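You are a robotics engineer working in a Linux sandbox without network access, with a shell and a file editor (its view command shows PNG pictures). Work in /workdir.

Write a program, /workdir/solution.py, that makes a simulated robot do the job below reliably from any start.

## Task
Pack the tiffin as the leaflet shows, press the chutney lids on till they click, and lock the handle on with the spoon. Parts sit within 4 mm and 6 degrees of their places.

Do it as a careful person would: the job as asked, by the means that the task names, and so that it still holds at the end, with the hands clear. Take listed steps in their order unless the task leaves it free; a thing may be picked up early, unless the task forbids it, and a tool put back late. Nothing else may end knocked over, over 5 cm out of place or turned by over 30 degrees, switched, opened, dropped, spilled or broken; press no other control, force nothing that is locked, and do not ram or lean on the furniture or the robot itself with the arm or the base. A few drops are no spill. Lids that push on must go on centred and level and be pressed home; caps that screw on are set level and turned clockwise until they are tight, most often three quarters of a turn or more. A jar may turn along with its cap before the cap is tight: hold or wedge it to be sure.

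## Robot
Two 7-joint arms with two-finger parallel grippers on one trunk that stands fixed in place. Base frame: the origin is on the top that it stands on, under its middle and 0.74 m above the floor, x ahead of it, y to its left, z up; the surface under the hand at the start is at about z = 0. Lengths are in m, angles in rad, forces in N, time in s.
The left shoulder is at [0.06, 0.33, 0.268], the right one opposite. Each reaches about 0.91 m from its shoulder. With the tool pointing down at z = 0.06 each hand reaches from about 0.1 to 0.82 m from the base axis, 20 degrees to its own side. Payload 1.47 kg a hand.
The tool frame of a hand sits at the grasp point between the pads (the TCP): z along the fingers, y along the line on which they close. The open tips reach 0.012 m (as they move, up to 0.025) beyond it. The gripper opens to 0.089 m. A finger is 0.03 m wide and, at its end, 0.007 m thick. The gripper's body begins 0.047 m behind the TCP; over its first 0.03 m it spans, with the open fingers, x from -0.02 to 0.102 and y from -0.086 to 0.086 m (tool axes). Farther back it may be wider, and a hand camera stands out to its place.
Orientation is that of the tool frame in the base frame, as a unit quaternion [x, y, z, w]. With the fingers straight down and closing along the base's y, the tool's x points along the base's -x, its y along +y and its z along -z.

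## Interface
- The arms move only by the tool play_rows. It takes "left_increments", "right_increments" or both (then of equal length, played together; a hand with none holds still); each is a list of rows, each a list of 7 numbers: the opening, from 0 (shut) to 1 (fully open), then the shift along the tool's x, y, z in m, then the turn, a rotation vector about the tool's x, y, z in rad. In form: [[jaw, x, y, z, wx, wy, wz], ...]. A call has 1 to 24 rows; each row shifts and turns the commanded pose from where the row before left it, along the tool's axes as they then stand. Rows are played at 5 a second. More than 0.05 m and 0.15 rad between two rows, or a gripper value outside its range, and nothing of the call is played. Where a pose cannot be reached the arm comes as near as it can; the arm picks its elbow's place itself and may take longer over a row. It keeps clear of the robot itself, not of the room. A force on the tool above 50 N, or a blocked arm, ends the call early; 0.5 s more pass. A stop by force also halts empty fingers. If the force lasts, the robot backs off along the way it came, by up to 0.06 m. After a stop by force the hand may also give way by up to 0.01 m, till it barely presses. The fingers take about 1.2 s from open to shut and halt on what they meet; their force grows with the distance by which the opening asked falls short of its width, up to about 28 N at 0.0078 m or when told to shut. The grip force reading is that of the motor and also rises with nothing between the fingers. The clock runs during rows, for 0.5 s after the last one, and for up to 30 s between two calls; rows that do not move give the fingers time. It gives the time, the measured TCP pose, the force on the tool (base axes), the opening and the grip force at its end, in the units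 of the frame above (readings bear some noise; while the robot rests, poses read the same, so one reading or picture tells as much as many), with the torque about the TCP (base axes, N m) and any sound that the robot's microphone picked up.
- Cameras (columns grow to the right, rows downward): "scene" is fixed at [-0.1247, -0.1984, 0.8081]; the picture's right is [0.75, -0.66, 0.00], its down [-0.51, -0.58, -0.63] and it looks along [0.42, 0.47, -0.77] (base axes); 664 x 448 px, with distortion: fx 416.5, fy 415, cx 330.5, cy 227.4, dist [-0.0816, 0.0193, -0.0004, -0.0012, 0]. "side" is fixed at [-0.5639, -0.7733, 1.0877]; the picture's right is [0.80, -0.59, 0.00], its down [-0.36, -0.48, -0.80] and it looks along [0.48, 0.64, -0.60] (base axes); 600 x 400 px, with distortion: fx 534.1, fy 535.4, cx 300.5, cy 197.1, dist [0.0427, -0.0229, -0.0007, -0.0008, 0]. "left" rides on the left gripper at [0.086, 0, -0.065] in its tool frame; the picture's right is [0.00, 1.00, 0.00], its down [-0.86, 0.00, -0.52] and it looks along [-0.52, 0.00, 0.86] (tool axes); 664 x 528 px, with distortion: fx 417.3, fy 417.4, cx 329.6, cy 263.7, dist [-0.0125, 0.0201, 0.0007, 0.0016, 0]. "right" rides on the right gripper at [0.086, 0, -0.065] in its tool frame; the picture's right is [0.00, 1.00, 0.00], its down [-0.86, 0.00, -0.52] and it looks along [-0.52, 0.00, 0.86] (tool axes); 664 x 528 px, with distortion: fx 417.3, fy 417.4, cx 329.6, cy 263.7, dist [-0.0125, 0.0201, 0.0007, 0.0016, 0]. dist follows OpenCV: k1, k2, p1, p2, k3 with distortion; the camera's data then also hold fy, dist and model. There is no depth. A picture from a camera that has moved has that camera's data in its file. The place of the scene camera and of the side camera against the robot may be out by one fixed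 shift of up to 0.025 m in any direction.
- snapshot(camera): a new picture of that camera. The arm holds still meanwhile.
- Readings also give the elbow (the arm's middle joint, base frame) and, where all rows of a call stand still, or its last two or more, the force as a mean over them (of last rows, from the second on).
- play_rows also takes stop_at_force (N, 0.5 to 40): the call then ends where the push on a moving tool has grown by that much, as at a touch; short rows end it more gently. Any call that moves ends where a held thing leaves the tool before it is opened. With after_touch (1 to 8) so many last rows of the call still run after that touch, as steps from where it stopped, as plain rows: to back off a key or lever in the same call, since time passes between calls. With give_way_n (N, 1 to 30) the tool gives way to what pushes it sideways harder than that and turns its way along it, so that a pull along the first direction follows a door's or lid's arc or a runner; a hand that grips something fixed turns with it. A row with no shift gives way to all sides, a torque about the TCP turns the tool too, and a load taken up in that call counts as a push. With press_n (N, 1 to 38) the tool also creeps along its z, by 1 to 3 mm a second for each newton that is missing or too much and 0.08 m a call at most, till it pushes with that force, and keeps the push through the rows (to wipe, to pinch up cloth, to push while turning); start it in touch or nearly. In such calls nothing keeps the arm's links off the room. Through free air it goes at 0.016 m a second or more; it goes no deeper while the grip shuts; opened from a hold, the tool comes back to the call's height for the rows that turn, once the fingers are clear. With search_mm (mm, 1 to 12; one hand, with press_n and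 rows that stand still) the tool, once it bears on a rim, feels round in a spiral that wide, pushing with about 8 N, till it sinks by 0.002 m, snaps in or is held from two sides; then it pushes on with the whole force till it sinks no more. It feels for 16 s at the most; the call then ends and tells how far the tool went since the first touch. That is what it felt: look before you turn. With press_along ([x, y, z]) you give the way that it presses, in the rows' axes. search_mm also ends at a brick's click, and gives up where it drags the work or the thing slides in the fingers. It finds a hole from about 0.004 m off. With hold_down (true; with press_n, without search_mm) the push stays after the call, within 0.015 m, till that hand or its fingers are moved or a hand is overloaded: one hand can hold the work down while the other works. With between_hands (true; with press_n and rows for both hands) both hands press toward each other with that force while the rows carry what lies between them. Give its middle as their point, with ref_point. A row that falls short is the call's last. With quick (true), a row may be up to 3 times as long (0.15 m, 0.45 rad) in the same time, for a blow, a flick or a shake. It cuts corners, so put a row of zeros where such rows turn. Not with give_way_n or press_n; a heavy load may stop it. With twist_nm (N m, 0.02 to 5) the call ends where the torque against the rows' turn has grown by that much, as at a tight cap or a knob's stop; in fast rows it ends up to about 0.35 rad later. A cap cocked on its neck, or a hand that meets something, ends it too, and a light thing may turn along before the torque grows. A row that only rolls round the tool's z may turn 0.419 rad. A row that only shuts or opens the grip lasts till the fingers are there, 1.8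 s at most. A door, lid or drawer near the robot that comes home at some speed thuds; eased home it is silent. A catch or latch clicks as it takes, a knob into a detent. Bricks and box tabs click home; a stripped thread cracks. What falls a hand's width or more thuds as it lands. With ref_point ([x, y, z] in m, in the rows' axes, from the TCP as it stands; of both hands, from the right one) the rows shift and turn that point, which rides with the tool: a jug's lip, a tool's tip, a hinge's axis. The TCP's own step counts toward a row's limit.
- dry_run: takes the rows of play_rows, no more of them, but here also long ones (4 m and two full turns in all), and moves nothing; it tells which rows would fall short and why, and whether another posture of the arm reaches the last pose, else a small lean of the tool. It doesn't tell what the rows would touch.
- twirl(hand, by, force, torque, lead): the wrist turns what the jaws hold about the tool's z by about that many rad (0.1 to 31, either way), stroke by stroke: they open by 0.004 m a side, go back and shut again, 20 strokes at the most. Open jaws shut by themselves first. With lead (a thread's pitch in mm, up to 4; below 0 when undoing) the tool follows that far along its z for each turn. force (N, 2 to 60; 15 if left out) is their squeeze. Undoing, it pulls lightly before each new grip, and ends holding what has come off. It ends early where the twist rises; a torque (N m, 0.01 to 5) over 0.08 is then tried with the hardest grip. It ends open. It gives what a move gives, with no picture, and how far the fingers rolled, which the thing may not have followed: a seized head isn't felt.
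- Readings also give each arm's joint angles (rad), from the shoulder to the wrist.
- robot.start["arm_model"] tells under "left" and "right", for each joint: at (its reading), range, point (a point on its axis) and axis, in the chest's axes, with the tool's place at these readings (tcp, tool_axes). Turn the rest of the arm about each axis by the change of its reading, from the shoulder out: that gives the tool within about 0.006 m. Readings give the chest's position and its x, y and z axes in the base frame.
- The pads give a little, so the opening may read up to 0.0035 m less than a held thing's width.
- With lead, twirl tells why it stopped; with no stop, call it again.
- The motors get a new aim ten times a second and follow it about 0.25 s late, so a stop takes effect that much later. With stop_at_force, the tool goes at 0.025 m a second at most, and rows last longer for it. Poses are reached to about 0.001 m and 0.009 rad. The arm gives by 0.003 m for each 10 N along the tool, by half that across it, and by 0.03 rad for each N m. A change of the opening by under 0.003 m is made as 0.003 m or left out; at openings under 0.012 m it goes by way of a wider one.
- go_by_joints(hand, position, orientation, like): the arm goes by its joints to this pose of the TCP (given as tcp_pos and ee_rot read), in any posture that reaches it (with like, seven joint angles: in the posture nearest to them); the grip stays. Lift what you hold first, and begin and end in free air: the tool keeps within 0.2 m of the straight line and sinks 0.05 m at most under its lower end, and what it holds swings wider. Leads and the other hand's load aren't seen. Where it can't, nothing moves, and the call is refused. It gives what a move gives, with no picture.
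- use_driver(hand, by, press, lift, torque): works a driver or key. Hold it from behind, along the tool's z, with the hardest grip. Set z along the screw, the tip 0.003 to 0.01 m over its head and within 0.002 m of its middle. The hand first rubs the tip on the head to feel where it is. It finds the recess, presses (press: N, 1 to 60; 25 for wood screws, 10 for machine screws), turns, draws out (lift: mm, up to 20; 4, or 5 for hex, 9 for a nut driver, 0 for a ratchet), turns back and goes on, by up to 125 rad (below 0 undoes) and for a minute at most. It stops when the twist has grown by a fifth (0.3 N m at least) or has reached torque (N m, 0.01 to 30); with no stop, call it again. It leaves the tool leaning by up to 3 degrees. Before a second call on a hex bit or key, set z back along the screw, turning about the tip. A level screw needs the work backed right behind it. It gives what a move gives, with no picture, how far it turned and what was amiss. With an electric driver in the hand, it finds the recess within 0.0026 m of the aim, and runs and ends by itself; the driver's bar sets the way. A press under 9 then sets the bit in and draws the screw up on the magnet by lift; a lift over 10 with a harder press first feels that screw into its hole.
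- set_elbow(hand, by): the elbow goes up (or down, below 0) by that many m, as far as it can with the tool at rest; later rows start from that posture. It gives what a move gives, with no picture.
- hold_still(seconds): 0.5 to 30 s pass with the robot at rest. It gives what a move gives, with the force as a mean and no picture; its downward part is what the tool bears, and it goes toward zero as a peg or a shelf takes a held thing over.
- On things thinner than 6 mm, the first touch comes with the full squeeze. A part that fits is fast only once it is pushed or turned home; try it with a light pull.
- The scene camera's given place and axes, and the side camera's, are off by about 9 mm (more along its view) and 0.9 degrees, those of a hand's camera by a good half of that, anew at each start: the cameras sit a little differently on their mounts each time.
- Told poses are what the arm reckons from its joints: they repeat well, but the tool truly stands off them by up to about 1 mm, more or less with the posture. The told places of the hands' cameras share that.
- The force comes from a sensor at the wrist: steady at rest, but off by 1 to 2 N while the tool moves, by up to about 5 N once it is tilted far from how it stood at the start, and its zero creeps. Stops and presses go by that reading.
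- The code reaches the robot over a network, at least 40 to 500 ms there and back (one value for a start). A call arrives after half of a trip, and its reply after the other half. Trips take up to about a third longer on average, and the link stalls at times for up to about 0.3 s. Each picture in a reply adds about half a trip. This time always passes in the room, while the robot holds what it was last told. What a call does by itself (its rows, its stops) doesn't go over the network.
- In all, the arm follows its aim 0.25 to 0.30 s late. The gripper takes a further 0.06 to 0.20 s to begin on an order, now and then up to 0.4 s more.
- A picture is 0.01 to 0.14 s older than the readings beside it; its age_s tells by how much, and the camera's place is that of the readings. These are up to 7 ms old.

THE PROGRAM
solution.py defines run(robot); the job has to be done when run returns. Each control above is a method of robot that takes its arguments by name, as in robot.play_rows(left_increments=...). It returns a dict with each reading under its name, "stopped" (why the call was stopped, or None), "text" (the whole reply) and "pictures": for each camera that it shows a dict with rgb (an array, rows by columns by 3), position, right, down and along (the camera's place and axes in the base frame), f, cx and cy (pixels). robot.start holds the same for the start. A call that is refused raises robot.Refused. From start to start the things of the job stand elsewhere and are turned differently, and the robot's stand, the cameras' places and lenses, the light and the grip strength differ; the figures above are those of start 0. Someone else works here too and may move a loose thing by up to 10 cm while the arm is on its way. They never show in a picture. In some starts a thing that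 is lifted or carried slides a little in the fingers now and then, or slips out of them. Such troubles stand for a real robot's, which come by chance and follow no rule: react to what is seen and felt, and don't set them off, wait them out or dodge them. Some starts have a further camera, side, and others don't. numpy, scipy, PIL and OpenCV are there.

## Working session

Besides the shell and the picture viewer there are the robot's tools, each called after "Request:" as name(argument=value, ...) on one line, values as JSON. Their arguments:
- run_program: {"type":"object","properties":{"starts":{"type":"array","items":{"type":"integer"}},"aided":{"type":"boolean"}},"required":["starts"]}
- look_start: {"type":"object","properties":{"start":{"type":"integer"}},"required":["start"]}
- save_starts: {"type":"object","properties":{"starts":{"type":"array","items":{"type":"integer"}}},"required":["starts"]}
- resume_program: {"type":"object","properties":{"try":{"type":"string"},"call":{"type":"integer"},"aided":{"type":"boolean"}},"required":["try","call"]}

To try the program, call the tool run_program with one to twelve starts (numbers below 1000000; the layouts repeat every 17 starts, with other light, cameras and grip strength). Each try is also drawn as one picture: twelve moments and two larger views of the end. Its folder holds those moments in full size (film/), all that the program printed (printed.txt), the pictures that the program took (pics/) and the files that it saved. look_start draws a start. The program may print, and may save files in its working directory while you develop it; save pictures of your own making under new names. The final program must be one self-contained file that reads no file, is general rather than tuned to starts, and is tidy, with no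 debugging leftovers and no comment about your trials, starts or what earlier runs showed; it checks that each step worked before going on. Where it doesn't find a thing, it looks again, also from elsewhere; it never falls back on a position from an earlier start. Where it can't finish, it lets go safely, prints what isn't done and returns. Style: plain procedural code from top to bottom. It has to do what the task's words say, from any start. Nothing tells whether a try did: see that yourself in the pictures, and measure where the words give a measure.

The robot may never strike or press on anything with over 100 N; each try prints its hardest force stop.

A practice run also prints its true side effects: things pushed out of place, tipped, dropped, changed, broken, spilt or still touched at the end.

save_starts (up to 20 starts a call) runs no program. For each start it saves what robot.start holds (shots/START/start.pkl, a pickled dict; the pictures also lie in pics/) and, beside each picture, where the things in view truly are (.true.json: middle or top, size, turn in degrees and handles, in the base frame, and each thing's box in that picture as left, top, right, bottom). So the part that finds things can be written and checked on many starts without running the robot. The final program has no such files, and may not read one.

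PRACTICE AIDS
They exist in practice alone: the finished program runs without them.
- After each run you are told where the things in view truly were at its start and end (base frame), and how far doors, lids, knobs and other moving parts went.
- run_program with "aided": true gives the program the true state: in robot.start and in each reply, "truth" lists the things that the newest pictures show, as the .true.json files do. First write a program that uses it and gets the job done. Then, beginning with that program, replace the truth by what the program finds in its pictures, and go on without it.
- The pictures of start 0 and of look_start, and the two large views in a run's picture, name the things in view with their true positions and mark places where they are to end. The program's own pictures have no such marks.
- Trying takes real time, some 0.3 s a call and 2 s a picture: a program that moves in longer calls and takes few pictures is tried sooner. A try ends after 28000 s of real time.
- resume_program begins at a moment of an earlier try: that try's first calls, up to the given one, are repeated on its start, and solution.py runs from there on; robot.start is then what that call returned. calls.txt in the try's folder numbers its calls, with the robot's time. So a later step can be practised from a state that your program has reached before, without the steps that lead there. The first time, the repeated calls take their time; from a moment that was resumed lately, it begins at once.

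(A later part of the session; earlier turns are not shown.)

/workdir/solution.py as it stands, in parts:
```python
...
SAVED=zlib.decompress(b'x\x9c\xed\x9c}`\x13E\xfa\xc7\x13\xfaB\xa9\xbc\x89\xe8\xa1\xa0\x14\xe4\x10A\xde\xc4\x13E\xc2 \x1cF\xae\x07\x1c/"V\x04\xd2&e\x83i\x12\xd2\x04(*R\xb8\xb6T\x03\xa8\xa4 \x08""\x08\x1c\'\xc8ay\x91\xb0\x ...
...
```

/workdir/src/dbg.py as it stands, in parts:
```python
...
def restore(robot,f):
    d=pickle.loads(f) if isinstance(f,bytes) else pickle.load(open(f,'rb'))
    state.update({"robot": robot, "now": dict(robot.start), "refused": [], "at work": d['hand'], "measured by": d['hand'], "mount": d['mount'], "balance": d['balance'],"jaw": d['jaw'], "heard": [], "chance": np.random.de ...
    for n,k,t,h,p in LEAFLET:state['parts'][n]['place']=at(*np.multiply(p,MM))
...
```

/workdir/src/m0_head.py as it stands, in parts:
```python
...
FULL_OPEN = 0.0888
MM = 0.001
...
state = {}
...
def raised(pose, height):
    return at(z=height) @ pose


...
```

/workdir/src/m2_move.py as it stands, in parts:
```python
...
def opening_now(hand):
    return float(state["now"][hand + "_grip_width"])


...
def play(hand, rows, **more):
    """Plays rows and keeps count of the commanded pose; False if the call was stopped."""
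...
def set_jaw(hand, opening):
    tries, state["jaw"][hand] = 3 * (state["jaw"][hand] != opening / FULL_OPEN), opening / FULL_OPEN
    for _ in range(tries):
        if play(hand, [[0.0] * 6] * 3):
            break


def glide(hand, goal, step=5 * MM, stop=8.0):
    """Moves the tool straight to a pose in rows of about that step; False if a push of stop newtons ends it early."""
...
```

```bash
cd /workdir && cat src/m1_arm.py src/m6_look.py src/dbg.py; cat dev/build.py dev/ed.py dev/lg.sh
```

```text
# ---------------------------------------------------------------- the arms and the room around them

SHOULDER = {"left": np.array([0.06, 0.33, 0.268]), "right": np.array([0.06, -0.33, 0.268])}
SENSE = {"left": -1, "right": 1}
LINKS = np.array([(0, 0, 0), (0, 0, 0), (0, 0, 0), (0.0525, 0, 0.293), (-0.0775, 0, 0.3425), (0, 0, 0),
                  (-0.076, 0, 0.097)])
FLANGE = at(z=0.1498, yaw=np.pi)
LOWEST = np.array([-2.9, -1.3, -2.9, 0.6, -2.92, -1.5, -2.92])
HIGHEST = np.array([2.9, 1.75, 2.9, 3.08, 2.92, 2.9, 2.92])
# Ways to hold an arm: the swings of the wrist round the tool's axis, and the way the upper arm leans (0 for either).
# In all but the first the wrist is turned over, which brings the hand close to its own shoulder.
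STANCES = [((0.0, 0.2, -0.2, 0.4, -0.4, 0.6, -0.6, 0.85, -0.85), 0)] + [
    ((2.7 * side, 2.5 * side, 2.3 * side), lean) for side in (1, -1) for lean in (1, -1)]
LENS = np.array([0.086, 0, -0.065])
# Balls (joint, place, radius) that cover an arm: the shoulder and upper arm, the elbow and forearm, the wrist.
ARM_BALLS = ((1, (0, 0.045, 0.03), 0.07), (1, (0, -0.045, 0.03), 0.07), (2, (0, 0, 0.15), 0.06),
             (3, (0, 0, 0), 0.09), (3, (-0.03, 0.07, 0), 0.075), (3, (-0.0775, 0, 0.08), 0.08), (3, (-0.0775, 0, 0.2), 0.06),
             (4, (0, 0, 0), 0.07), (4, (0, 0.053, -0.012), 0.05), (6, (0, 0, -0.1), 0.052))
# The camera's pole and the feet of the two arms.
TRUNK_BALLS = np.array([(0, 0, 0.03, 0.055), (0.025, 0, 0.09, 0.048)]
                       + [(-0.01 - 0.13 * t, 0, 0.13 + 0.55 * t, 0.04) for t in np.linspace(0, 1, 12)]
                       + [(*SHOULDER[hand][:2], z, 0.055 if z else 0.066) for hand in HANDS for z in np.arange(5) * 0.05])


def joint_frames(hand, joints):
    """The frames of the seven joints and of the tool."""
    result, current = [], frame(SHOULDER[hand], np.eye(3))
    for index, angle in enumerate(joints):
        current = current @ frame(LINKS[index], rot_y(angle) if index % 2 else rot_z(SENSE[hand] * angle))
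        result.append(current)
    return result + [current @ FLANGE]


def joints_for(hand, tool, swing, lean=0):
    """Joint angles for a tool pose, with the wrist swung that far round the tool's axis; None if out of reach."""
    flange = tool @ inverse(FLANGE)
    shoulder = moved(inverse(flange), SHOULDER[hand])
    roll = (np.pi - np.arctan2(shoulder[1], shoulder[0]) + swing) % (2 * np.pi) - np.pi
    wrist = flange[:3, :3] @ rot_z(-roll)
    span = wrist.T @ (flange[:3, 3] - SHOULDER[hand]) - LINKS[6]
    upper, fore = np.linalg.norm(LINKS[3:5], axis=1)
    bend = (span @ span - upper ** 2 - fore ** 2) / (2 * upper * fore)
    if abs(bend) > 1:
        return None
    elbow = np.arccos(bend) + np.arcsin(LINKS[3, 0] / upper) - np.arcsin(LINKS[4, 0] / fore)
    across, _, along = rot_y(-elbow) @ LINKS[3] + LINKS[4]
    if abs(span[1]) > 0.97 * abs(across):
        return None
    turn = np.arcsin(-span[1] / across)
    if abs(swing) > 2:
        turn = np.copysign(np.pi, turn) - turn
    nod = np.arctan2(across * np.cos(turn), along) - np.arctan2(span[0], span[2])
    nod = (nod + 2) % (2 * np.pi) - 2
    axes = wrist @ rot_y(-nod) @ rot_z(-turn) @ rot_y(-elbow)
    lean = lean or -np.sign(axes[2, 0])
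    spin = np.arctan2(lean * axes[2, 1], -lean * axes[2, 0]) if np.hypot(*axes[2, :2]) > 0.02 else 0.0
    axes = axes @ rot_z(-spin)
    joints = np.array([np.arctan2(-axes[0, 1], axes[1, 1]), np.arctan2(-axes[2, 0], axes[2, 2]),
                       spin, elbow, turn, nod, roll])
    joints[::2] *= SENSE[hand]
    return joints if np.all(joints > LOWEST) and np.all(joints < HIGHEST) else None


def stance_of(hand, joints):
    turn = SENSE[hand] * joints[4]
    return STANCES[0 if abs(turn) < np.pi / 2 else 1 + 2 * int(turn > 0) + int(joints[1] < 0)]


def tip_reach(opening):
    """How far the fingertips stand beyond the TCP."""
    return np.sqrt(0.055 ** 2 - (opening / 2 - 0.0089) ** 2) - 0.030


def hand_balls(opening):
    """Balls (x, y, z, radius) that cover the gripper and its camera, in the tool frame."""
    half, tip = opening / 2, tip_reach(opening)
    finger = np.array([(0.009, half + 0.003, tip - 0.006, 0.006), (-0.009, half + 0.003, tip - 0.006, 0.006),
                       (0, half + 0.004, tip - 0.02, 0.012), (0, half + 0.008, tip - 0.045, 0.013),
                       (0, half + 0.024, -0.036, 0.012), (0, min(half + 0.037, 0.073), -0.054, 0.014),
                       (0, 0.018, -0.082, 0.04)])
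    body = [(0, 0, -0.12, 0.045), (0, 0, -0.17, 0.045), (0.089, 0, -0.082, 0.024), (0.055, 0, -0.1, 0.02),
            (-0.04, 0, -0.098, 0.025)]
    return np.vstack([finger, finger * (1, -1, 1, 1), body])


def arm_balls(hand, joints, tool_balls):
    """Balls that cover an arm's links, and those of its tool, in the base frame."""
    frames = joint_frames(hand, joints)
    links = np.array([(*moved(frames[index], place), radius) for index, place, radius in ARM_BALLS])
    return links, np.c_[moved(frames[7], tool_balls[:, :3]), tool_balls[:, 3]]


def gap_between(first, second):
    distance = np.linalg.norm(first[:, None, :3] - second[None, :, :3], axis=2)
    return (distance - first[:, None, 3] - second[None, :, 3]).min()


def surroundings(hand, ignore=(), other_joints=None):
    """What a hand has to keep clear of: the other arm as balls, and things as posts (x, y, radius, top)."""
    other = OTHER[hand]
    arm = arm_balls(other, joints_now(other) if other_joints is None else other_joints, hand_balls(FULL_OPEN))
    return np.vstack(arm), posts_of_things(ignore)


def clearance(hand, joints, tool_balls, around):
    """The least gap between an arm in this posture and everything around it. Gaps to the arms count less."""
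    links, tool = arm_balls(hand, joints, tool_balls)
    balls = np.vstack([links[2:], tool])
    x, y, z, radius = balls.T
    room, posts = state["room"], around[1]
    gaps = [room["front"] - x, room["left"] - y, np.maximum(y - room["clutter"], z - 0.19)]
    for foot, low, high in room["leaflets"]:
        gaps.append(np.maximum.reduce([low - y, y - high, z - 0.28, 0.875 * (foot - x) + 0.484 * z]))
    level = np.hypot(x - posts[:, :1], y - posts[:, 1:2]) - posts[:, 2:3]
    gaps.extend(np.maximum(level, z - posts[:, 3:]))
    to_arms = min(gap_between(balls, around[0]) - 0.005, gap_between(balls[5:], links[:3]) + 0.008)
    return min((np.min(gaps, axis=0) - radius).min(), gap_between(balls[1:], TRUNK_BALLS), 0.6 * to_arms)


def doubt_about(hand, joints):
    """A cost for how near a posture is to those that the robot has refused."""
    offsets = [np.abs(joints - other) for side, other in state["refused"] if side == hand]
    return sum(np.inf if offset.max() < 0.1 else 0.7 * (offset[:6].max() < 0.4) for offset in offsets)


def postures(hand, stance, tools, tool_balls, around, margin=0.004):
    """Yields (cost, joint angles at the first pose) for every swing of the wrist in which all the poses are clear."""
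    swings, lean = stance
    for swing in swings:
        chain, least = [], 1.0
        for tool in tools:
            joints = joints_for(hand, tool, swing, lean)
            if joints is None or (chain and abs(joints[6] - chain[-1][6]) > 1.5):
                break
            least = min(least, clearance(hand, joints, tool_balls, around))
            if least < margin:
                break
            chain.append(joints)
        else:
            doubt = doubt_about(hand, chain[0])
            if doubt < np.inf:
                yield abs(swing - swings[0]) + 0.01 / (least - margin + 0.004) + doubt, chain[0]
            if least > 0.025 and not doubt:
                return


def best_posture(hand, stance, tool, tool_balls, around, margin=0.004):
    found = postures(hand, stance, [tool], tool_balls, around, margin)
    return min(found, key=lambda posture: posture[0], default=(0, None))[1]


def stretch_is_clear(hand, start, end, tool_balls, around, steady):
    """Whether the arm can go by its joints between two postures, no closer to things than at the ends."""
    if steady:
        first, middle, last = (joint_frames(hand, joints)[7][2, :3] for joints in (start, (start + end) / 2, end))
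        if np.linalg.norm(middle - (first + last) / 2) > 0.15:
            return False
    if any(doubt_about(hand, joints) == np.inf for joints in pieces(hand, start, end)[:-1]):
        return False
    needed = min(0.014, *(clearance(hand, joints, tool_balls, around) - 0.002 for joints in (start, end)))
    count = int(sweep(start, end) / 0.02) + 2
    steps = sorted(np.linspace(0, 1, count + 1)[1:-1], key=lambda step: abs(step - 0.5))
    return all(clearance(hand, start + (end - start) * step, tool_balls, around) > needed for step in steps)


def sweep(start, end):
    """Roughly how far the arm's links move between two postures."""
    return np.abs(end - start) @ (0.5, 0.5, 0.3, 0.4, 0.2, 0.2, 0.12)


def pieces(hand, start, end):
    """The postures that cut a stretch into pieces on which the tool neither strays nor sinks far."""
    middle = (start + end) / 2
    first, between, last = (joint_frames(hand, joints)[7][:3, 3] for joints in (start, middle, end))
    if np.linalg.norm(between - (first + last) / 2) < 0.15 and between[2] > min(first[2], last[2]) - 0.03:
        return [end]
    return pieces(hand, start, middle) + pieces(hand, middle, end)


def stations(hand, ends, tool_balls, around):
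    """Yields postures to pass through: straight over the two ends first, then anywhere."""
    ends = [(stance_of(hand, joints), joint_frames(hand, joints)[7]) for joints in ends]
    for height in (0.14, 0.22, 0.28, 0.35):
        for stance, tool in ends:
            if tool[2, 3] < height - 0.01:
                yield best_posture(hand, stance, raised(tool, height - tool[2, 3]), tool_balls, around)
    chance, first, last = state["chance"], ends[0][1][:2, 3], ends[1][1][:2, 3]
    for stance, tool in ends * 300:
        place = first + chance.random() * (last - first) + chance.normal(0, 0.08, 2)
        turned = frame((*place, chance.uniform(0.12, 0.38)), rot_z(chance.normal(0, 1.2)) @ tool[:3, :3])
        yield best_posture(hand, stance, turned, tool_balls, around, 0.02)


def find_route(hand, start, goal, tool_balls, around, steady, roundabout=False):
    """Postures that lead clear of everything from one posture to another, or None."""
    def link(chains, joints):
        nearest = sorted(chains, key=lambda chain: sweep(chain[-1], joints) + 0.1 * len(chain))[:3]
        return next((chain + [joints] for chain in nearest
                     if stretch_is_clear(hand, chain[-1], joints, tool_balls, around, steady)), None)

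    if not roundabout and stretch_is_clear(hand, start, goal, tool_balls, around, steady):
        return pieces(hand, start, goal)
    outward, homeward = [[start]], [[goal]]
    for joints in itertools.islice(stations(hand, (start, goal), tool_balls, around), 8 * roundabout, None):
        if joints is not None:
            out, home = link(outward, joints), link(homeward, joints)
            if out and home:
                chain = out + home[-2::-1]
                return [piece for a, b in zip(chain, chain[1:]) for piece in pieces(hand, a, b)]
            if out or home:
                (outward if out else homeward).append(out or home)
    return None




# ---------------------------------------------------------------- looking round

SIGHT = np.array([-0.33, 0, 0.944])
HEADINGS = np.arange(12) * 30 * DEG


def eye_on(spot, distance, heading, pitch=0.0, lean=0.0):
    """The tool pose from which the hand's camera sees a spot clear of the fingers."""
    axes = (tool_down(heading=heading, pitch=pitch) @ twist([0, 0, 0, lean, 0, 0]))[:3, :3]
    return frame(spot - axes @ (LENS + distance * SIGHT), axes)


def parking_posture(hand):
    """A posture that leans as far to the arm's own side as the room allows, with the shoulder's slim side inward."""
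    for share in np.linspace(1, -0.1, 12):
        joints = np.array([-1.9, 0.4 * share, 1.9 - 1.2 * share, 1.55 - 0.3 * share, 0, 1.5, 0])
        if clearance(hand, joints, hand_balls(FULL_OPEN), (TRUNK_BALLS, np.zeros((0, 4)))) > 0.035:
            break
    return joints


def park(hand):
    goal = state["parked"][hand]
    return np.abs(joints_now(hand) - goal).max() < 0.05 or travel(hand, goal)


def look_from(hand, tools):
    """Takes a picture from the first of some tool poses that the arm can get to."""
    around, stances = surroundings(hand), dict.fromkeys([stance_of(hand, joints_now(hand)), STANCES[0]])
    for stance, tool in itertools.product(stances, tools):
        joints = best_posture(hand, stance, tool, hand_balls(opening_now(hand)), around, margin=0.012)
        if joints is not None and travel(hand, joints):
            return [take_picture(hand)]
    return []


def look_round_the_room():
    """Each hand turns on the spot and takes pictures, before any arm goes anywhere."""
    pictures = []
    for hand in HANDS:
        joints, own = joints_now(hand), []
        for roll in np.copysign(1, joints[6]) * np.linspace(2.6, -2.6, 6):
            if go_to_posture(hand, np.r_[joints[:6], roll]) or not own:
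                own.append(take_picture(hand))
        state["balance"][hand] = balance_colours(own)
        for picture in own:
            correct(picture)
        pictures += own
    state["room"] = measure_room(pictures)
    state["parked"] = {hand: parking_posture(hand) for hand in HANDS}
    note("room", [state["room"][key] for key in ("front", "left", "leaflets")])  #DBG
    return pictures


def survey(hand, phase=0):
    """Pictures of the hand's side of the table, from all sorts of heights and angles."""
    manners = ((0.34, 0, 0), (0.36, -0.35, 0.2), (0.45, 0.2, -0.25), (0.33, -0.2, -0.25), (0.42, 0.1, 0.3))
    room, pictures = state["room"], []
    ends = (room["left"] - 0.14, room["left"] - 1.0)
    rows = np.linspace(ends[0], min(0.15, ends[0] - 0.3), 3) if hand == "left" else \
        np.linspace(ends[1], max(0.0, ends[1] + 0.3), 3)
    spots = [(x, y, 0) for index, y in enumerate(rows) for x in (0.17, 0.35, 0.52)[::1 - 2 * (index % 2)]]
    park(OTHER[hand])
    for index, spot in enumerate(spots, phase):
        distance, pitch, lean = manners[index % len(manners)]
        headings = sorted(HEADINGS, key=lambda heading: -np.cos(heading - 1.3 * index))
        pictures += look_from(hand, [eye_on(np.array(spot), distance + more, heading, pitch, lean)
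                                     for more in (0, 0.05) for heading in headings])
    return pictures


import pickle,time
np.set_printoptions(precision=4,suppress=True,linewidth=200)
def note(*a,level=1):
    t=state['now'].get('time_s',0) if 'now' in state else 0
    if level<0 or state.get('offline'):print(f'[{t:.0f}]',*a)
    if not state.get('offline'):
        with open('log.txt','a') as f:print(f'[{t:.1f}]',['!','',' '][max(level,0)],*a,file=f)
def keep(raw,reply,hand,tag=''):
    n=state['count']=state.get('count',-1)+1
    state['truth']=reply.get('truth')
    pickle.dump(dict(raw=raw,truth=reply.get('truth'),hand=hand,opening=opening_now(hand),tool=tool_now(hand),aim=state['aim'][hand],joints={h:joints_now(h) for h in HANDS},tag=tag,mount=state['mount'],balance=state['balance'],room=state.get('room'),parts={n:{k:v for k,v in q.items() if k!='form'} for n,q in state.get('parts',{}).items()},calls=state.get('calls'),jaw=state.get('jaw'),parked=state.get('parked'),aims=state['aim']),open(f'p{n:03d}.pkl','wb'))
    note('picture',n,hand,tag,level=2)
KNOWN=('every row','time_s','left_','right_','chest','head pan','left joints allow','right joints allow')
def odd_lines(name,reply):
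    state['calls']=state.get('calls',0)+1
    state['truth']=reply.get('truth') or state.get('truth')
    for o in reply.get('truth') or []:
        if o['name'].startswith(('tiffin carrier','mint','tomato')):
            c=np.array(o['centre']);k=state.setdefault('last',{});d=c-k.setdefault(o['name'],c)
            if np.abs(d).max()>0.0015:
                k[o['name']]=c
                if abs(d[2])<0.002 and c[2]<0.1:note('SHOVED',o['name'],(d*1000).round(),name)
    for l in reply.get('text','').splitlines():
        if l.strip() and not l.startswith(KNOWN) and name!='snapshot':note('said',name,l[:300])
TRUE_NAME={'carrier':'tiffin carrier','two-part tin':'two-part','four-part tin':'four-part','cover':'shallow','handle':'carrying','spoon':'locking','roll':'cheela roll','laddu':'laddu','lid':'chutney pot lid'}
def truth_of(part,pose):
    n=TRUE_NAME.get(part['kind']) or {'red':'tomato','green':'mint'}[part['tint']]
    T=[o for o in state.get('truth') or [] if o['name'].startswith(n)]
    return min(T,key=lambda o:np.linalg.norm(np.array(o['centre'])-moved(pose,(0,0,o['size'][2]/2))),default=None)
def off_truth(part,pose):
    o=truth_of(part,pose)
    if o is None:return None
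    per=part['form']['period']/DEG
    d=(moved(inverse(pose),o['centre'])-(0,0,o['size'][2]/2))*1000
    if abs(d).max()>45 and part['name']=='red lid':return None
    return f"{d.round(1)} y{((o['yaw']-yaw_of(pose)/DEG+per/2)%per-per/2) if per else 0:.1f} t{o['tilt']}/{tilt_of(pose)/DEG:.0f}"
def true_in_carrier(part):
    c=state['parts']['carrier'];o=truth_of(c,c['pose'])
    if o is None:return None
    y=yaw_of(c['pose'])/DEG;T=at(*o['centre'][:2],0,(y+(o['yaw']-y+90)%180-90)*DEG);q=part;P=np.eye(4)
    while q is not c:P=q['place']@P;q=state['parts'][q['host']]
    return off_truth(part,T@P)
def restore(robot,f):
    d=pickle.loads(f) if isinstance(f,bytes) else pickle.load(open(f,'rb'))
    state.update({"robot": robot, "now": dict(robot.start), "refused": [], "at work": d['hand'], "measured by": d['hand'], "mount": d['mount'], "balance": d['balance'],"jaw": d['jaw'], "heard": [], "chance": np.random.default_rng(0),'aim':d['aims'],'room':d['room'],'parked':d['parked'],'truth':d['truth'],'calls':d['calls'],'parts':{n:dict({'clicked':False,'play':0.0018},**{k:v for k,v in q.items() if k!='play'},form=SHAPES[q['kind']]) for n,q in d['parts'].items()}})
    for n,k,t,h,p in LEAFLET:state['parts'][n]['place']=at(*np.multiply(p,MM))
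def summary():
    L=open('log.txt').read()
    print({k:L.count(k) for k in ('refused','FAILED','search','leant','left the tool','fall short','thud','SHOVED','lowered',' plan ') if k in L})
    if state.get('truth'):
        print('; '.join(l.split('! ')[1].split(' seen')[0].replace(' tin','').replace('first ','1').replace('second ','2').replace('third ','3').replace('fourth ','4')+l.split('true')[1].replace(' t0/0','').replace('/0','').replace(' y0.0','') for l in L.splitlines() if ' seen ' in l).replace('  ',' ').replace('  ',' '))
if 'run' in globals():
    real_run=run
    def run(robot):
        try:real_run(robot)
        except StopIteration:pass
        summary()
import sys,glob,re
# usage: build.py [final] [extra files...]
final='final' in sys.argv
mods=sorted(glob.glob('/workdir/src/m*.py'))
txt=''.join(open(m).read() for m in mods)
if final:
    txt=''.join(l for l in txt.splitlines(True) if not l.rstrip().endswith('#DBG')).replace('.Refused as refusal:','.Refused:')
else:
    txt+=open('/workdir/src/dbg.py').read()
    for a in sys.argv[1:]:
        if a.endswith('.pkl'):
            import pickle,zlib
            d=pickle.load(open(a,'rb'));d.pop('raw');print('resume at call',d['calls'],d['tag']);txt+='import zlib\nSAVED=zlib.decompress(%r)\n'%zlib.compress(pickle.dumps(d))
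        else: txt+=open(a).read()
open('/workdir/solution.py','w').write(txt)
print(len(txt.splitlines()),'lines')

import re
def sub(f,a,b,n=1):
    f='/workdir/src/'+[x for x in __import__('os').listdir('/workdir/src') if x.startswith(f)][0]
    s=open(f).read()
    assert a in s,(f,a)
    open(f,'w').write(s.replace(a,b) if n==0 else s.replace(a,b,n))
def put(text,after=None):
    """replace top-level functions by name in src; new ones go after the previous one"""
    import glob
    for block in re.split(r'\n\n\n(?=def )',text.strip('\n')):
        name=re.match(r'def (\w+)',block).group(1);done=False
        for target in (name,after):
            for f in glob.glob('/workdir/src/m*.py'):
                s=open(f).read()
                m=re.search(r'^def %s\(.*?(?=\n\n\n|\n?\Z)'%target,s,re.S|re.M)
                if m:
                    open(f,'w').write(s[:m.start()]+(block if target==name else m.group(0)+'\n\n\n'+block)+s[m.end():]);done=True;break
            if done:break
        assert done,name
        after=name
def drop(name):
    import glob
    for f in glob.glob('/workdir/src/m*.py'):
        s=open(f).read()
        m=re.search(r'^def %s\(.*?(\n\n\n|\Z)'%name,s,re.S|re.M)
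        if m: open(f,'w').write(s[:m.start()]+s[m.end():]);return
    assert 0,name
#!/bin/bash
# lg.sh run_start t0 t1 [exclude-pattern]
awk -v a=$2 -v b=$3 '{t=substr($1,2)+0; if(t>=a&&t<=b)print}' /workdir/runs/$1/log.txt | grep -v "${4:- go \| picture \|found\| glide \[}" | sed -e 's/the force on the tool changed by as much as was asked; the commanded pose now lies on the row.s line, as far along as the tool got/FORCE/' -e 's/  */ /g' | cut -c1-230
```

```bash
cd /workdir && cat src/m4_shapes.py src/m5_fit.py; cat dev/x.py
```

```text
# ---------------------------------------------------------------- the shapes of the parts (drawn in mm)

def ring(radius, z, other_radius=None, x=0.0):
    angles = np.linspace(0, 2 * np.pi, 73)
    return np.c_[x + radius * np.cos(angles), (other_radius or radius) * np.sin(angles), np.full(73, float(z))]


def oblong(x_from, x_to, y_from, y_to, z):
    return np.array([(x_from, y_from, z), (x_to, y_from, z), (x_to, y_to, z), (x_from, y_to, z), (x_from, y_from, z)])


def mirrored(line, signs=((1, 1), (-1, 1), (1, -1), (-1, -1))):
    return [np.array(line, float) * (x, y, 1) for x, y in signs]


def dotted(lines, gap):
    """Points along some lines, each with its line's direction: rows of x, y, z, dx, dy, dz."""
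    rows = [np.zeros((0, 6))]
    for line in lines:
        line = np.array(line, float)
        steps = np.diff(line, axis=0)
        lengths = np.linalg.norm(steps, axis=1) + 1e-9
        ends = np.cumsum(lengths)
        count = max(1, round(ends[-1] / gap))
        along = (np.arange(count) + 0.5) * ends[-1] / count
        index = np.searchsorted(ends, along)
        ways = steps[index] / lengths[index, None]
        rows.append(np.c_[line[index + 1] - ways * (ends[index] - along)[:, None], ways])
    return np.vstack(rows)


def shape(level, plan, patch, edges=(), details=(), bodies=(), period=0.0):
    """A kind of part.

    level: the height of its plainest outline; plan: upright cylinders (x, y, radius, top) that cover it;
    patch: lines along which it shows its colour; edges and details: its sharp upper edges;
    bodies: convex pieces that show as outlines; period: the turn after which it looks the same.
    """
    return {"level": level * MM, "top": plan[0][3] * MM, "plan": np.array(plan) * MM, "period": period,
            "patch": dotted([np.array(line) * MM for line in patch], 4 * MM)[:, :3],
            "edges": dotted([np.array(line) * MM for line in edges], 4 * MM),
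            "details": dotted([np.array(line) * MM for line in details], 1.5 * MM),
            "bodies": [np.array(body) * MM for body in bodies]}


def tin_shape(height, dividers):
    ears = [line for y in (10.2, 12.2) for line in mirrored([(61, y, height - 3), (67.5, y, height - 3)])]
    return shape(height - 1, [(0, 0, 60, height), (57, 0, 15, height), (-57, 0, 15, height)], [ring(35, height)],
                 edges=[ring(57.4, height - 1), ring(60.2, height - 1)] + dividers, details=ears, period=np.pi)


DIVIDER = mirrored([(-52, 1, 24.5), (52, 1, 24.5)], ((1, 1), (1, -1)))
CROSS_DIVIDER = mirrored([(1, 4, 24.5), (1, 52, 24.5)])
CROSS_EDGES = dotted([line * MM for line in CROSS_DIVIDER], 3 * MM)
UPRIGHTS = mirrored([(x, y, z) for x in (61.5, 64.5)
                     for y, z in ((-9, 3), (-9, 170), (-4, 179), (4, 179), (9, 170), (9, 3))], ((1, 1), (-1, 1)))
SHAPES = {
    "carrier": shape(4, [(0, 0, 66, 4)], [ring(40, 4)], edges=[ring(65, 3.5)[3:34], ring(65, 3.5)[39:70]],
                     details=mirrored(oblong(61.5, 64.5, -4, 4, 179), ((1, 1), (-1, 1))), bodies=UPRIGHTS, period=np.pi),
    "two-part tin": tin_shape(50, DIVIDER),
    "four-part tin": tin_shape(50, DIVIDER + CROSS_DIVIDER),
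    "cover": tin_shape(18, []),
    "handle": shape(2.5, [(0, y, 16, 50) for y in (-28, -9, 9, 28)] + [(x, 0, 20, 3) for x in (-60, -30, 30, 60)],
                    mirrored([(35, 8, 2.5), (55, 8, 2.5)]),
                    edges=mirrored([(14, 16, 2.5), (71, 16, 2.5)]) + mirrored([(76, 0, 2.5), (76, 12, 2.5)])
                    + mirrored([(11, 19, 2.5), (11, 37, 2.5)]),
                    details=mirrored(oblong(60, 66, -10.3, 10.3, 2.5), ((1, 1), (-1, 1))), period=np.pi),
    "spoon": shape(2.5, [(x, 0, 8, 7) for x in range(-88, 50, 16)] + [(64, 0, 15, 7), (80, 0, 15, 7)],
                   [[(-80, 0, 2.5), (85, 0, 2.5)]],
                   edges=mirrored([(-88, 4.5, 2.5), (48, 4.5, 2.5)], ((1, 1), (1, -1))),
                   details=[ring(22, 6.5, 14, 72), [(-88.5, 4.5, 2.5), (-94, 2, 2.5), (-94, -2, 2.5), (-88.5, -4.5, 2.5)]],
                   period=2 * np.pi),
    "roll": shape(11, [(x, 0, 14, 22) for x in range(-30, 31, 10)], [oblong(-32, 32, -6, 6, 15)],
                  bodies=[np.vstack([ring(11, x, 14, 11)[:, ::-1] for x in (-42, 42)])], period=np.pi),
    "laddu": shape(14.5, [(0, 0, 17, 30)], [ring(9, 14.5)],
                   bodies=[np.vstack([ring(16.1 * np.cos(angle), 14.5 + 15 * np.sin(angle))[::2]
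                                      for angle in np.linspace(-1.45, 1.45, 17)])]),
    "pot": shape(28, [(0, 0, 20, 28)], [ring(13, 28)], edges=[ring(20, 28)], details=[ring(18.4, 28)],
                 bodies=[np.vstack([ring(18.8, 0), ring(20, 28)])]),
    "lid": shape(9, [(0, 0, 23, 10)], [ring(15, 10)], edges=[ring(21.7, 10)],
                 bodies=[np.vstack([ring(22.7, 0), ring(22.8, 9), ring(21.7, 10)])]),
}
TINTS = {"steel": (0.345, 0.335, 0.045, 0.03), "yellow": (0.47, 0.363, 0.04, 0.022), "orange": (0.55, 0.33, 0.045, 0.03),
         "red": (0.62, 0.21, 0.09, 0.05), "green": (0.29, 0.47, 0.07, 0.07)}


# ---------------------------------------------------------------- finding parts in pictures

def likeness(rgb, tint):
    red, green, red_spread, green_spread = TINTS[tint]
    colour = shares(rgb)
    return np.exp(-0.5 * (((colour[..., 0] - red) / red_spread) ** 2 + ((colour[..., 1] - green) / green_spread) ** 2))


def edge_field(rgb, faint):
    """The way across the edge at each pixel as a doubled angle; its length nears 1 where the edge is plain."""
    across, down = (cv2.Scharr(rgb, cv2.CV_32F, *order, scale=1 / 32) for order in ((1, 0), (0, 1)))
    xx, yy, xy = (cv2.transform(a * b, np.ones((1, 3))) for a, b in ((across, across), (down, down), (across, down)))
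    return np.dstack([xx - yy, 2 * xy]) / (xx + yy + faint ** 2)[..., None]


def doubled(normals):
    return np.c_[normals[:, 0] ** 2 - normals[:, 1] ** 2, 2 * normals[:, 0] * normals[:, 1]]


def behind_wall(points, eye, pose, height):
    """Which points the round wall of a tin, or of the stack, hides from the eye."""
    start = moved(inverse(pose), points)
    way = moved(inverse(pose), eye) - start
    a, b = (way[:, :2] ** 2).sum(axis=1) + 1e-12, (way[:, :2] * start[:, :2]).sum(axis=1)
    root = b * b - a * ((start[:, :2] ** 2).sum(axis=1) - 0.0585 ** 2)
    crossings = (-b + np.sqrt(np.maximum(root, 0)) * np.array([[1], [-1]])) / a
    return (root > 0) & np.any((crossings > 0) & (start[:, 2] + crossings * way[:, 2] < height), axis=0)


def edges_in_view(form, pose, picture):
    """The edge points of a part that a picture shows, in the part's frame, and the way across each in the picture."""
    outlines = []
    for body in form["bodies"]:
        corners = cv2.convexHull(np.float32(project(picture, moved(pose, body))), returnPoints=False).ravel()
        outlines.append(body[np.r_[corners, corners[0]]])
    edges = np.vstack([form["edges"], form["details"], dotted(outlines, 2 * MM if len(outlines) == 1 else 10 * MM)])
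    points, eye = moved(pose, edges[:, :3]), picture["pose"][:3, 3]
    pixels = project(picture, points)
    along = project(picture, moved(pose, edges[:, :3] + 0.2 * MM * edges[:, 3:])) - pixels
    shown = sample(picture["seen"], pixels) > 0
    for wall in picture.get("walls", []) + ([(pose, form["top"] - MM)] if form["plan"][0, 2] == 60 * MM else []):
        shown &= ~behind_wall(points, eye, *wall)
    normals = along[:, ::-1] * (1, -1) / (np.linalg.norm(along, axis=1, keepdims=True) + 1e-9)
    return edges[shown, :3], normals[shown]


def views_of(form, pose, pictures):
    views = [(picture, *edges_in_view(form, pose, picture)) for picture in pictures]
    return [view for view in views if len(view[1]) >= 8]


def edge_scores(views, poses):
    """How well the edges agree with the pictures, from 0 to 1, for each of several nearby poses."""
    total = np.zeros(len(poses))
    for picture, points, normals in views:
        pixels = project(picture, points @ poses[:, :3, :3].transpose(0, 2, 1) + poses[:, None, :3, 3])
        total += (sample(picture["field"], pixels) * doubled(normals)).sum(axis=(1, 2))
    return total / max(16, sum(len(points) for _, points, _ in views))


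def edge_score(form, pose, pictures):
    return edge_scores(views_of(form, pose, pictures), pose[None])[0]


def tint_score(form, tint, pose, pictures):
    values = [np.zeros(1)]
    for picture in pictures:
        pixels = project(picture, moved(pose, form["patch"]))
        values.append(likeness(sample(picture["rgb"], pixels), tint)[sample(picture["seen"], pixels) > 0])
    return np.concatenate(values).mean()


def nearest_edges(picture, pixels, normals, reach):
    """How far along each normal the picture's edge lies, in pixels, and how plain it is."""
    steps = np.arange(-2 * reach - 1, 2 * reach + 1.1, 0.25)
    profile = sample(picture["rgb"], pixels[:, None] + steps[:, None] * normals[:, None])
    slope = np.linalg.norm(ndimage.gaussian_filter1d(profile, 2, axis=1, order=1, mode="nearest"), axis=2) * 4
    before, here, after = slope[:, :-2], slope[:, 1:-1], slope[:, 2:]
    merit = ((here >= before) & (here > after)) * here / (here + 12) * np.exp(-0.5 * (steps[1:-1] / reach) ** 2)
    best = (np.arange(len(pixels)), merit.argmax(axis=1))
    between = (after[best] - before[best]) / (2 * (2 * here[best] - before[best] - after[best]) + 1e-6)
    return steps[1:-1][best[1]] + 0.25 * np.clip(between, -1, 1), (merit[best] > 0) * here[best] ** 2 / (here[best] ** 2 + 40)


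def fit(form, pose, pictures, spread, pivot=None):
    """Moves a part's pose until its edges lie on those of the pictures.

    spread is how far it may be off: three shifts and three turns in the axes of pivot.
    """
    pivot, spread = pose if pivot is None else pivot, np.array(spread) + 1e-7
    rest = inverse(pivot) @ pose
    views, chance, six = views_of(form, pose, pictures), np.random.default_rng(0), np.zeros(6)
    for width in (1, 0.7, 0.4, 0.25, 0.15, 0.08):
        tries = six + np.vstack([np.zeros(6), chance.normal(size=(300, 6))]) * spread * width
        poses = np.tile(np.eye(4), (len(tries), 1, 1))
        poses[:, :3, 3], poses[:, :3, :3] = tries[:, :3], Rotation.from_rotvec(tries[:, 3:]).as_matrix()
        six = tries[(edge_scores(views, pivot @ poses @ rest) - 0.003 * ((tries / spread) ** 2).sum(axis=1)).argmax()]
    for reach in (2.5, 2, 1.5, 1.5):
        poses = [pivot @ twist(six + change) @ rest for change in np.vstack([np.zeros(6), np.diag(spread) * 0.01])]
        rows = [np.zeros((0, 8))]
        for picture, points, normals in views_of(form, poses[0], pictures):
            pixels = np.array([project(picture, moved(nearby, points)) for nearby in poses])
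            slopes = ((pixels[1:] - pixels[0]) * normals).sum(axis=2).T * 100
            rows.append(np.column_stack([slopes, *nearest_edges(picture, pixels[0], normals, reach)]))
        rows, step = np.vstack(rows), np.zeros(6)
        for _ in range(5):
            weight = rows[:, 7] / (1 + ((rows[:, 6] - rows[:, :6] @ step) / (0.5 * reach)) ** 2)
            weighted = rows[:, :6].T * weight
            step = np.linalg.solve(weighted @ rows[:, :6] + np.eye(6), weighted @ rows[:, 6] - six / spread)
        six = six + step * spread
    return pivot @ twist(six) @ rest


def level_spread(form, shift, rise=0.0):
    return shift, shift, rise, 0, 0, shift / 0.06 if form["period"] else 0


def best_views(pictures, pose, count=5):
    """The pictures that see a place from nearest and steepest."""
    def cost(picture):
        way = picture["pose"][:3, 3] - pose[:3, 3]
        return way @ way / way[2]
    near = moved(pose, ring(0.03, 0.02)[::9])
    return sorted((picture for picture in pictures if sample(picture["seen"], project(picture, near)).mean() > 0.6),
                  key=cost)[:count]


def likely_places(form, tint, pictures, box, floor, count):
    """Rough poses at which the pictures, laid flat at the part's height, show its outline and its colour."""
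    step = 1.5 * MM
    size = int((np.hypot(*form["plan"][:, :2].T) + form["plan"][:, 2]).max() / step) + 3
    grid = level_grid(np.add(box, np.array([-1, 1, -1, 1]) * size * step), floor + form["level"], step).astype(np.float32)
    layers, weights = np.zeros(grid.shape, np.float32), np.full(grid.shape[:2], 0.05, np.float32)
    for picture in pictures:
        eye = picture["pose"][:3, 3]
        near = np.ix_(abs(grid[:, 0, 1] - eye[1]) < 0.4, abs(grid[0, :, 0] - eye[0]) < 0.4)
        if min(grid[near].shape) < 3:
            continue
        pixels = project(picture, grid[near])
        flat = cv2.GaussianBlur(sample(picture["rgb"], pixels), (0, 0), 0.6)
        weight = sample(picture["seen"], pixels) * ((eye[2] - grid[0, 0, 2]) / np.linalg.norm(grid[near] - eye, axis=2)) ** 4
        layers[near] += np.dstack([edge_field(flat, 8), likeness(flat, tint)]) * weight[..., None]
        weights[near] += weight
    layers = cv2.split(layers / weights[..., None])
    outlines = [body[np.r_[corners, corners[0]]] for body in form["bodies"]
                for corners in [cv2.convexHull(np.float32(body[:, :2]), returnPoints=False).ravel()]]
    edges = form["edges"][abs(form["edges"][:, 2] - form["level"]) < 2 * MM]
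    edges = dotted(outlines, 2 * MM) if len(outlines) == 1 else np.vstack(
        [edges, form["details"][(abs(form["details"][:, 2] - form["level"]) < 5 * MM) & (len(form["plan"]) > 3)][::2]])
    best, best_yaw = np.zeros(weights.shape), np.zeros(weights.shape)
    for yaw in np.arange(0, form["period"], 2 / size) if len(form["plan"]) > 3 else [0.0]:
        stencil = np.zeros((2 * size + 1, 2 * size + 1, 3), np.float32)
        cells = np.int32(np.round(moved(at(yaw=yaw), edges[:, :3]) / step)) + size
        np.add.at(stencil[..., :2], (cells[:, 1], cells[:, 0]), -doubled(moved(at(yaw=yaw), edges[:, 3:])) / len(cells))
        cells = np.int32(np.round(moved(at(yaw=yaw), form["patch"]) / step)) + size
        np.add.at(stencil[..., 2], (cells[:, 1], cells[:, 0]), 1 / len(cells))
        first, second, colour = (cv2.filter2D(layer, -1, mask, borderType=cv2.BORDER_CONSTANT)
                                 for layer, mask in zip(layers, cv2.split(stencil)))
        score = (first + second) * (colour + 0.1)
        best_yaw[score > best] = yaw
        best = np.maximum(best, score)
    peaks = np.argwhere((best == ndimage.maximum_filter(best, 15)) & (best > 0.04))
    peaks = sorted(map(tuple, peaks), key=lambda peak: -best[peak])[:count]
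    return [at(*grid[peak][:2], floor, best_yaw[peak]) for peak in peaks]


def detect(kind, tint, pictures, box, floor, count):
    """Sightings (score, pose) of a kind of part that stands on a level at height floor within a box, best first."""
    form, found = SHAPES[kind], []
    for pose in likely_places(form, tint, pictures, box, floor, count):
        near = best_views(pictures, pose)
        if form["period"] and len(form["plan"]) <= 3:
            pose = fit(form, pose, near, (2 * MM, 2 * MM, 0, 0, 0, 0))
            pose = max((pose @ at(yaw=yaw) for yaw in np.arange(0, np.pi, 1.5 * DEG)),
                       key=lambda turned: edge_score(form, turned, near[:3]))
        pose = fit(form, pose, near, level_spread(form, 1.5 * MM, 0.3 * MM))
        score = edge_score(form, pose, near) * min(1, 1.6 * tint_score(form, tint, pose, near))
        if kind.endswith("tin"):
            crossed = edge_score(dict(form, edges=CROSS_EDGES, details=CROSS_EDGES[:0]), pose, near) > 0.3
            score *= crossed == (kind == "four-part tin")
        found.append((score, pose))
    return sorted(found, key=lambda sighting: -sighting[0])
def true_pose(part,pose):
    o=truth_of(part,pose);per=part['form']['period']/DEG or 360
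    y=yaw_of(pose)/DEG;y=y+((o['yaw']-y+per/2)%per-per/2)*bool(part['form']['period'])
    return at(*o['centre'][:2],pose[2,3],y*DEG),o
def run(robot):
    restore(robot,SAVED);h=state['at work']
    def snap():call('snapshot',camera=h)
    def rd():return f"{opening_now(h)*1000:.1f}/{state['now'][h+'_grasp_force']}"
    snap()
    for name,Xs in (('first roll',(26.4,25.8,25.2,25.2,25.2,26.4,24.6,24.6,24.6,26.4,24,24,26.4,23.2,26.4,22.4,26.4)),('second roll',(25.3,)*14+(26.4,))):
        part=state['parts'][name];home=part['pose'].copy();home[2,3]=0.004
        if (home@tool_down())[:3,0]@tool_now(h)[:3,0]<0:home=home@at(yaw=np.pi)
        pose=home;out=[];tool=tool_down(z=0.0335)
        glide(h,raised(pose@tool,0.025))
        for x in Xs:
            pose,o=true_pose(part,pose);glide(h,pose@tool,2.5*MM);s=''
            for j in (x+4.4,):set_jaw(h,j*MM)
            state['jaw'][h]=x*MM/FULL_OPEN
            s+='' if play(h,[[0.0]*6]) else '!';s+=rd()
            s+=' ' if play(h,[[0.0]*6]*8) else '!';s+=rd()
            s+='' if glide(h,raised(pose@tool,0.0107)) else '!';snap();c=truth_of(part,home)['centre'][2]
            s+=' '+rd()
            set_jaw(h,0.036);snap()
            out.append(f"{x}: {s} d{c*1000-15:.0f} t{truth_of(part,home)['tilt']}")
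        print(' | '.join(out));set_jaw(h,0.042);glide(h,raised(pose@tool,0.025))
```

```bash
cd /workdir && ls runs | tail -8; cat runs/033*/printed.txt; echo; grep -v " glide \[" runs/033*/log.txt | cut -c1-250 | head -30; cat runs/032*/printed.txt | cut -c1-1500; cat runs/031*/printed.txt | cut -c1-1500
```

```text
026_start17
027_start17
028_start17
029_start17
030_start17
031_start21
032_start21
033_start21
26.4: 26.5/1.4 26.5/1.2 26.5/1.0 d11 t0 | 25.8: 25.7/2.2 25.7/1.7! 24.8/0.1 d0 t0 | 25.2: 25.7/1.3 25.7/1.1 25.7/1.8 d12 t0 | 25.2: 24.8/2.2 24.3/2.7 24.3/1.7 d11 t0 | 25.2: 24.8/2.3 24.8/1.8 24.8/1.8 d11 t0 | 26.4: 24.3/12.8!26.7/0.0 26.7/0.0 d0 t0 | 24.6: 24.0/2.7 24.0/1.9 24.0/1.3 d11 t0 | 24.6: 24.0/1.6 24.0/1.2 24.0/1.9 d11 t0 | 24.6: 24.0/2.3 24.0/1.5 24.0/1.5 d11 t0 | 26.4: 26.7/0.0 26.7/0.1 26.7/0.1 d0 t0 | 24: 24.3/1.5 24.3/1.3 24.3/1.2 d11 t0 | 24: 24.0/1.7 24.0/1.7 24.0/1.5 d11 t0 | 26.4: 26.7/0.1 26.7/0.0 26.7/0.0 d0 t0 | 23.2: 23.5/2.4 23.5/1.4 23.5/2.1 d12 t0 | 26.4: 26.5/0.5 26.5/0.2 26.5/0.1 d0 t0 | 22.4: 19.7/18.7!22.7/1.5 22.7/0.9 d10 t1 | 26.4: 26.5/0.2 26.5/0.2 26.5/0.1 d0 t1
25.3: 25.9/1.4 25.9/1.3 25.9/0.9 d11 t0 | 25.3: 25.1/1.6 25.1/1.9 25.1/1.6 d11 t0 | 25.3: 25.9/0.9 25.9/1.3 25.9/1.5 d11 t0 | 25.3: 24.8/2.1 24.8/2.0 24.8/2.5 d11 t0 | 25.3: 24.8/7.3!27.3/4.1! 24.8/0.1 d0 t0 | 25.3: 25.1/1.1 25.1/0.9 25.1/0.6 d11 t0 | 25.3: 25.1/1.2 25.1/1.1 25.1/0.2 d11 t0 | 25.3: 25.1/1.1 25.1/0.7 25.1/1.4 d10 t0 | 25.3: 25.7/0.8 25.7/1.1 25.7/0.1 d0 t0 | 25.3: 25.7/0.9 25.7/0.7 25.7/0.4 d10 t0 | 25.3: 25.7/1.1 25.7/1.0 25.1/0.1 d0 t0 | 25.3: 25.7/0.5 25.7/0.6 25.7/0.1 d10 t0 | 25.3: 25.7/0.8 25.7/0.5 25.7/0.8 d1 t0 | 25.3: 25.7/0.5 25.7/0.9 25.7/0.5 d8 t0 | 26.4: 26.5/0.5 26.5/0.7 25.9/0.2 d0 t0

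[364.6]  said play_rows stopped in row 2 (right hand): the held thing left the tool; the commanded pose is now the measured one
[364.6]  glide stop [-0.1 -0.2  1.1] [0.  0.5 0.4]
[407.4]  said play_rows stopped in row 1 (right hand): the held thing left the tool; the commanded pose is now the measured one
[500.5]  REBASE [-0.5 -0.4 -1.8]
[522.6]  said play_rows stopped in row 1 (right hand): the held thing left the tool; the commanded pose is now the measured one
[599.7]  said play_rows stopped in row 1 (right hand): the held thing left the tool; the commanded pose is now the measured one
[601.0]  said play_rows stopped in row 2 (right hand): the held thing left the tool; the commanded pose is now the measured one
[601.0]  glide stop [-0.1  0.3 -0.1] [-0.5 -0.5 -0.2]
28.6: 28.9/0.1 28.9/0.1 28.9/0.1 d0 t0
28: 28.1/0.1 28.1/0.5 28.1/0.0 d0 t0
27.5: 27.3/0.8 27.3/0.6 26.7/0.0 d0 t0
27: 27.3/0.8 27.3/1.1 26.7/0.1 d0 t0
26.5: 30.5/0.7!26.5/0.1 25.9/0.0 d0 t0
26: 26.5/0.1 26.5/0.1 25.9/0.1 d0 t0
27: 27.3/0.0 27.3/0.1 27.3/0.0 d0 t0
25.5: 25.7/0.2 25.7/0.3 25.1/0.1 d0 t0
27: 27.3/0.0 27.3/0.1 27.3/0.1 d0 t0
25: !28.4/0.1 24.8/0.6 24.3/0.0 d0 t0
27: 26.5/0.1 26.5/0.1 26.5/0.0 d0 t0
24.5: 22.7/11.7!28.1/0.0 24.3/0.6 d0 t0
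27: 26.7/0.1 26.7/0.0 26.7/0.1 d0 t0
25: 25.1/0.5 25.1/0.1 24.8/0.1 d0 t0
26.4: 26.5/1.3 26.5/1.0 26.5/1.0 d10 t0
26.4: 26.5/0.4 26.5/1.2 26.5/1.1 d10 t0
26.4: 26.7/0.8 26.7/0.2 26.7/0.6 d11 t0
26.4: 23.5/0.2!26.5/0.7 26.5/0.3 d0 t0
26.4: 26.5/0.6 26.5/0.7 26.5/0.6 d9 t0
26.4: 26.5/0.1 26.5/0.2 26.5/1.4 d0 t0
26.4: 26.5/0.9 26.5/1.2 26.5/0.7 d10 t0
26.4: 26.5/0.3 26.5/0.5 26.5/1.0 d11 t0
25.8: 25.1/1.5 25.1/1.4 25.1/1.3 d11 t0
25.8: 25.1/1.7 25.1/1.7 25.1/2.0 d11 t0
25.8: 25.7/1.6 25.7/2.2 25.7/1.7 d11 t0
25.8: 29.7/0.4!25.7/1.1 25.7/0.5 d10 t0
25.8: 25.7/0.7 25.7/0.9 25.7/0.7 d10 t0
25.8: 25.9/0.7 25.9/0.4 25.7/0.1 d0 t0
35.5 L0 z36.1 0.7N d0 y0 t0 | L2 z35.2 0.1N d0 y0 t0 | L-2 z35.6 0.1N d0 y0 t0 | L4 z35.6 0.1N d0 y0 t0 | L-4 z35.1 0.1N d0 y0 t0 | L7 z34.5 0.0N d0 y0 t0 | L-7 z34.9 0.4N d0 y0 t0
37 L0 z35.9 0.1N d0 y0 t0 | L2 z36.0 0.1N d0 y0 t0 | L-2 z37.1 0.0N d0 y0 t0 | L4 z37.1 0.1N d0 y0 t0 | L-4 z36.8 0.0N d0 y0 t0 | L7 z36.9 0.0N d0 y1 t0 | L-7 z36.2 0.7N d0 y1 t0
38.5 L0 z37.9 0.0N d0 y1 t0 | L2 z37.5 0.1N d0 y1 t0 | L-2 z37.4 0.0N d0 y1 t0 | L4 z37.1 0.1N d0 y1 t0 | L-4 z37.2 0.2N d0 y1 t0 | L7 z39.0 0.0N d0 y1 t0 | L-7 z38.6 0.1N d0 y1 t0
34 L0 z34.2 0.3N d0 y-0 t0 | L2 z34.0 0.9N d0 y-0 t0 | L-2 z33.3 0.8N d0 y-0 t0 | L4 z33.7 0.4N d0 y-0 t0 | L-4 z33.4 0.3N d0 y-0 t0 | L7 z32.9 0.2N d0 y1 t0 | L-7 z33.4 0.5N d0 y1 t0
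32.5 L0 z32.0 0.0N d0 y1 t0 | L2 z31.6 0.0N d0 y0 t0 | L-2 z31.9 0.2N d0 y1 t0 | L4 z32.0 0.1N d0 y0 t0 | L-4 z31.5 0.6N d0 y0 t0 | L7 z31.1 0.3N d0 y0 t0 | L-7 z31.4 0.1N d0 y0 t0
31 L0 z30.3 0.3N d0 y0 t0 | L2 z30.1 0.0N d0 y0 t0 | L-2 z31.2 0.4N d0 y-1 t0 | L4 z31.6 0.3N d0 y0 t0 | L-4 z31.4 0.2N d0 y0 t0 | L7 z32.2 0.0N d0 y1 t0 | L-7 z31.2 0.3N d0 y2 t0
```

```bash
cd /workdir && cat > dev/x2.py <<'E'
def run(robot):
    restore(robot,SAVED);h=state['at work']
    glide(h,raised(state['aim'][h],0.01))
    for step in (3.2,4.4,7,10,16):
        out=[];T=[]
        for i in range(40):
            set_jaw(h,(26+step)*MM);play(h,[[0.0]*6]*4)
            state['jaw'][h]=26*MM/FULL_OPEN;t=state['now']['time_s'];r=[]
            for k in range(3):
                play(h,[[0.0]*6]);r.append(round(opening_now(h)*1000,1))
                if k==0:d=state['now']['time_s']-t
            T.append(round(d,1))
            if max(abs(x-26) for x in r)>0.9:out.append((r,round(d,1)))
        print(step,{float(t):T.count(t) for t in sorted(set(T))},out)
E
python3 dev/build.py runs/025_start21/p037.pkl dev/x2.py
```

```text
resume at call 155 pick first roll
1780 lines
```

Request:
resume_program(try="025_start21", call=155, aided=true)

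```text
start 21: the program ran to its end; ended at 1774 s after 1001 calls; force stops 0; side effects: none; picture: runs/034_start21/film.png
truly, at the start (base frame, m): tiffin carrier middle [0.132, 0.089, 0.09], turned 10.0 degrees; two-part tiffin tin middle [0.249, 0.271, 0.025], turned -104.0 degrees; two-part tiffin tin middle [0.144, 0.485, 0.025], turned -116.0 degrees; four-part tiffin tin middle [0.37, 0.441, 0.025], turned 7.0 degrees; shallow tiffin cover middle [0.407, 0.268, 0.009], turned -95.0 degrees; carrying handle middle [0.316, 0.126, 0.025], turned -5.0 degrees; locking spoon middle [0.459, -0.131, 0.019], turned -90.0 degrees; cheela roll middle [0.216, -0.062, 0.015], turned 12.0 degrees; cheela roll middle [0.23, -0.12, 0.015], turned 17.0 degrees; laddu middle [0.214, -0.185, 0.019], turned 104.0 degrees; laddu middle [0.229, -0.245, 0.019], turned 174.0 degrees; laddu middle [0.275, -0.17, 0.019], turned -116.0 degrees; laddu middle [0.29, -0.23, 0.019], turned -46.0 degrees; mint chutney pot middle [0.383, -0.095, 0.014], turned 86.0 degrees; tomato chutney pot middle [0.558, -0.272, 0.014], turned 1.0 degrees; chutney pot lid middle [0.407, 0.009, 0.005], turned 103.0 degrees
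truly, at the end (base frame, m): tiffin carrier middle [0.132, 0.089, 0.09], turned 10.0 degrees; two-part tiffin tin middle [0.132, 0.089, 0.029], turned 9.0 degrees; two-part tiffin tin middle [0.144, 0.485, 0.025], turned -116.0 degrees; four-part tiffin tin middle [0.37, 0.441, 0.025], turned 7.0 degrees; shallow tiffin cover middle [0.407, 0.268, 0.009], turned -95.0 degrees; carrying handle middle [0.316, 0.126, 0.025], turned -5.0 degrees; locking spoon middle [0.459, -0.131, 0.019], turned -90.0 degrees; cheela roll middle [0.216, -0.062, 0.015], turned 12.0 degrees; cheela roll middle [0.23, -0.12, 0.015], turned 17.0 degrees; laddu middle [0.214, -0.185, 0.019], turned 104.0 degrees; laddu middle [0.229, -0.245, 0.019], turned 174.0 degrees; laddu middle [0.275, -0.17, 0.019], turned -116.0 degrees; laddu middle [0.29, -0.23, 0.019], turned -46.0 degrees; mint chutney pot middle [0.383, -0.095, 0.014], turned 86.0 degrees; tomato chutney pot middle [0.558, -0.272, 0.014], turned 1.0 degrees; chutney pot lid middle [0.407, 0.009, 0.005], turned 103.0 degrees
3.2 {1.0: 1, 1.1: 3, 1.2: 1, 1.6: 18, 1.7: 15, 1.8: 2} []
4.4 {1.1: 2, 1.6: 20, 1.7: 18} []
7 {1.2: 2, 1.3: 22, 1.4: 2, 1.5: 12, 1.6: 1, 1.7: 1} []
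10 {1.2: 2, 1.3: 16, 1.4: 1, 1.5: 17, 1.6: 4} []
16 {1.3: 1, 1.4: 1, 1.5: 33, 1.6: 3, 1.7: 1, 1.8: 1} []
```

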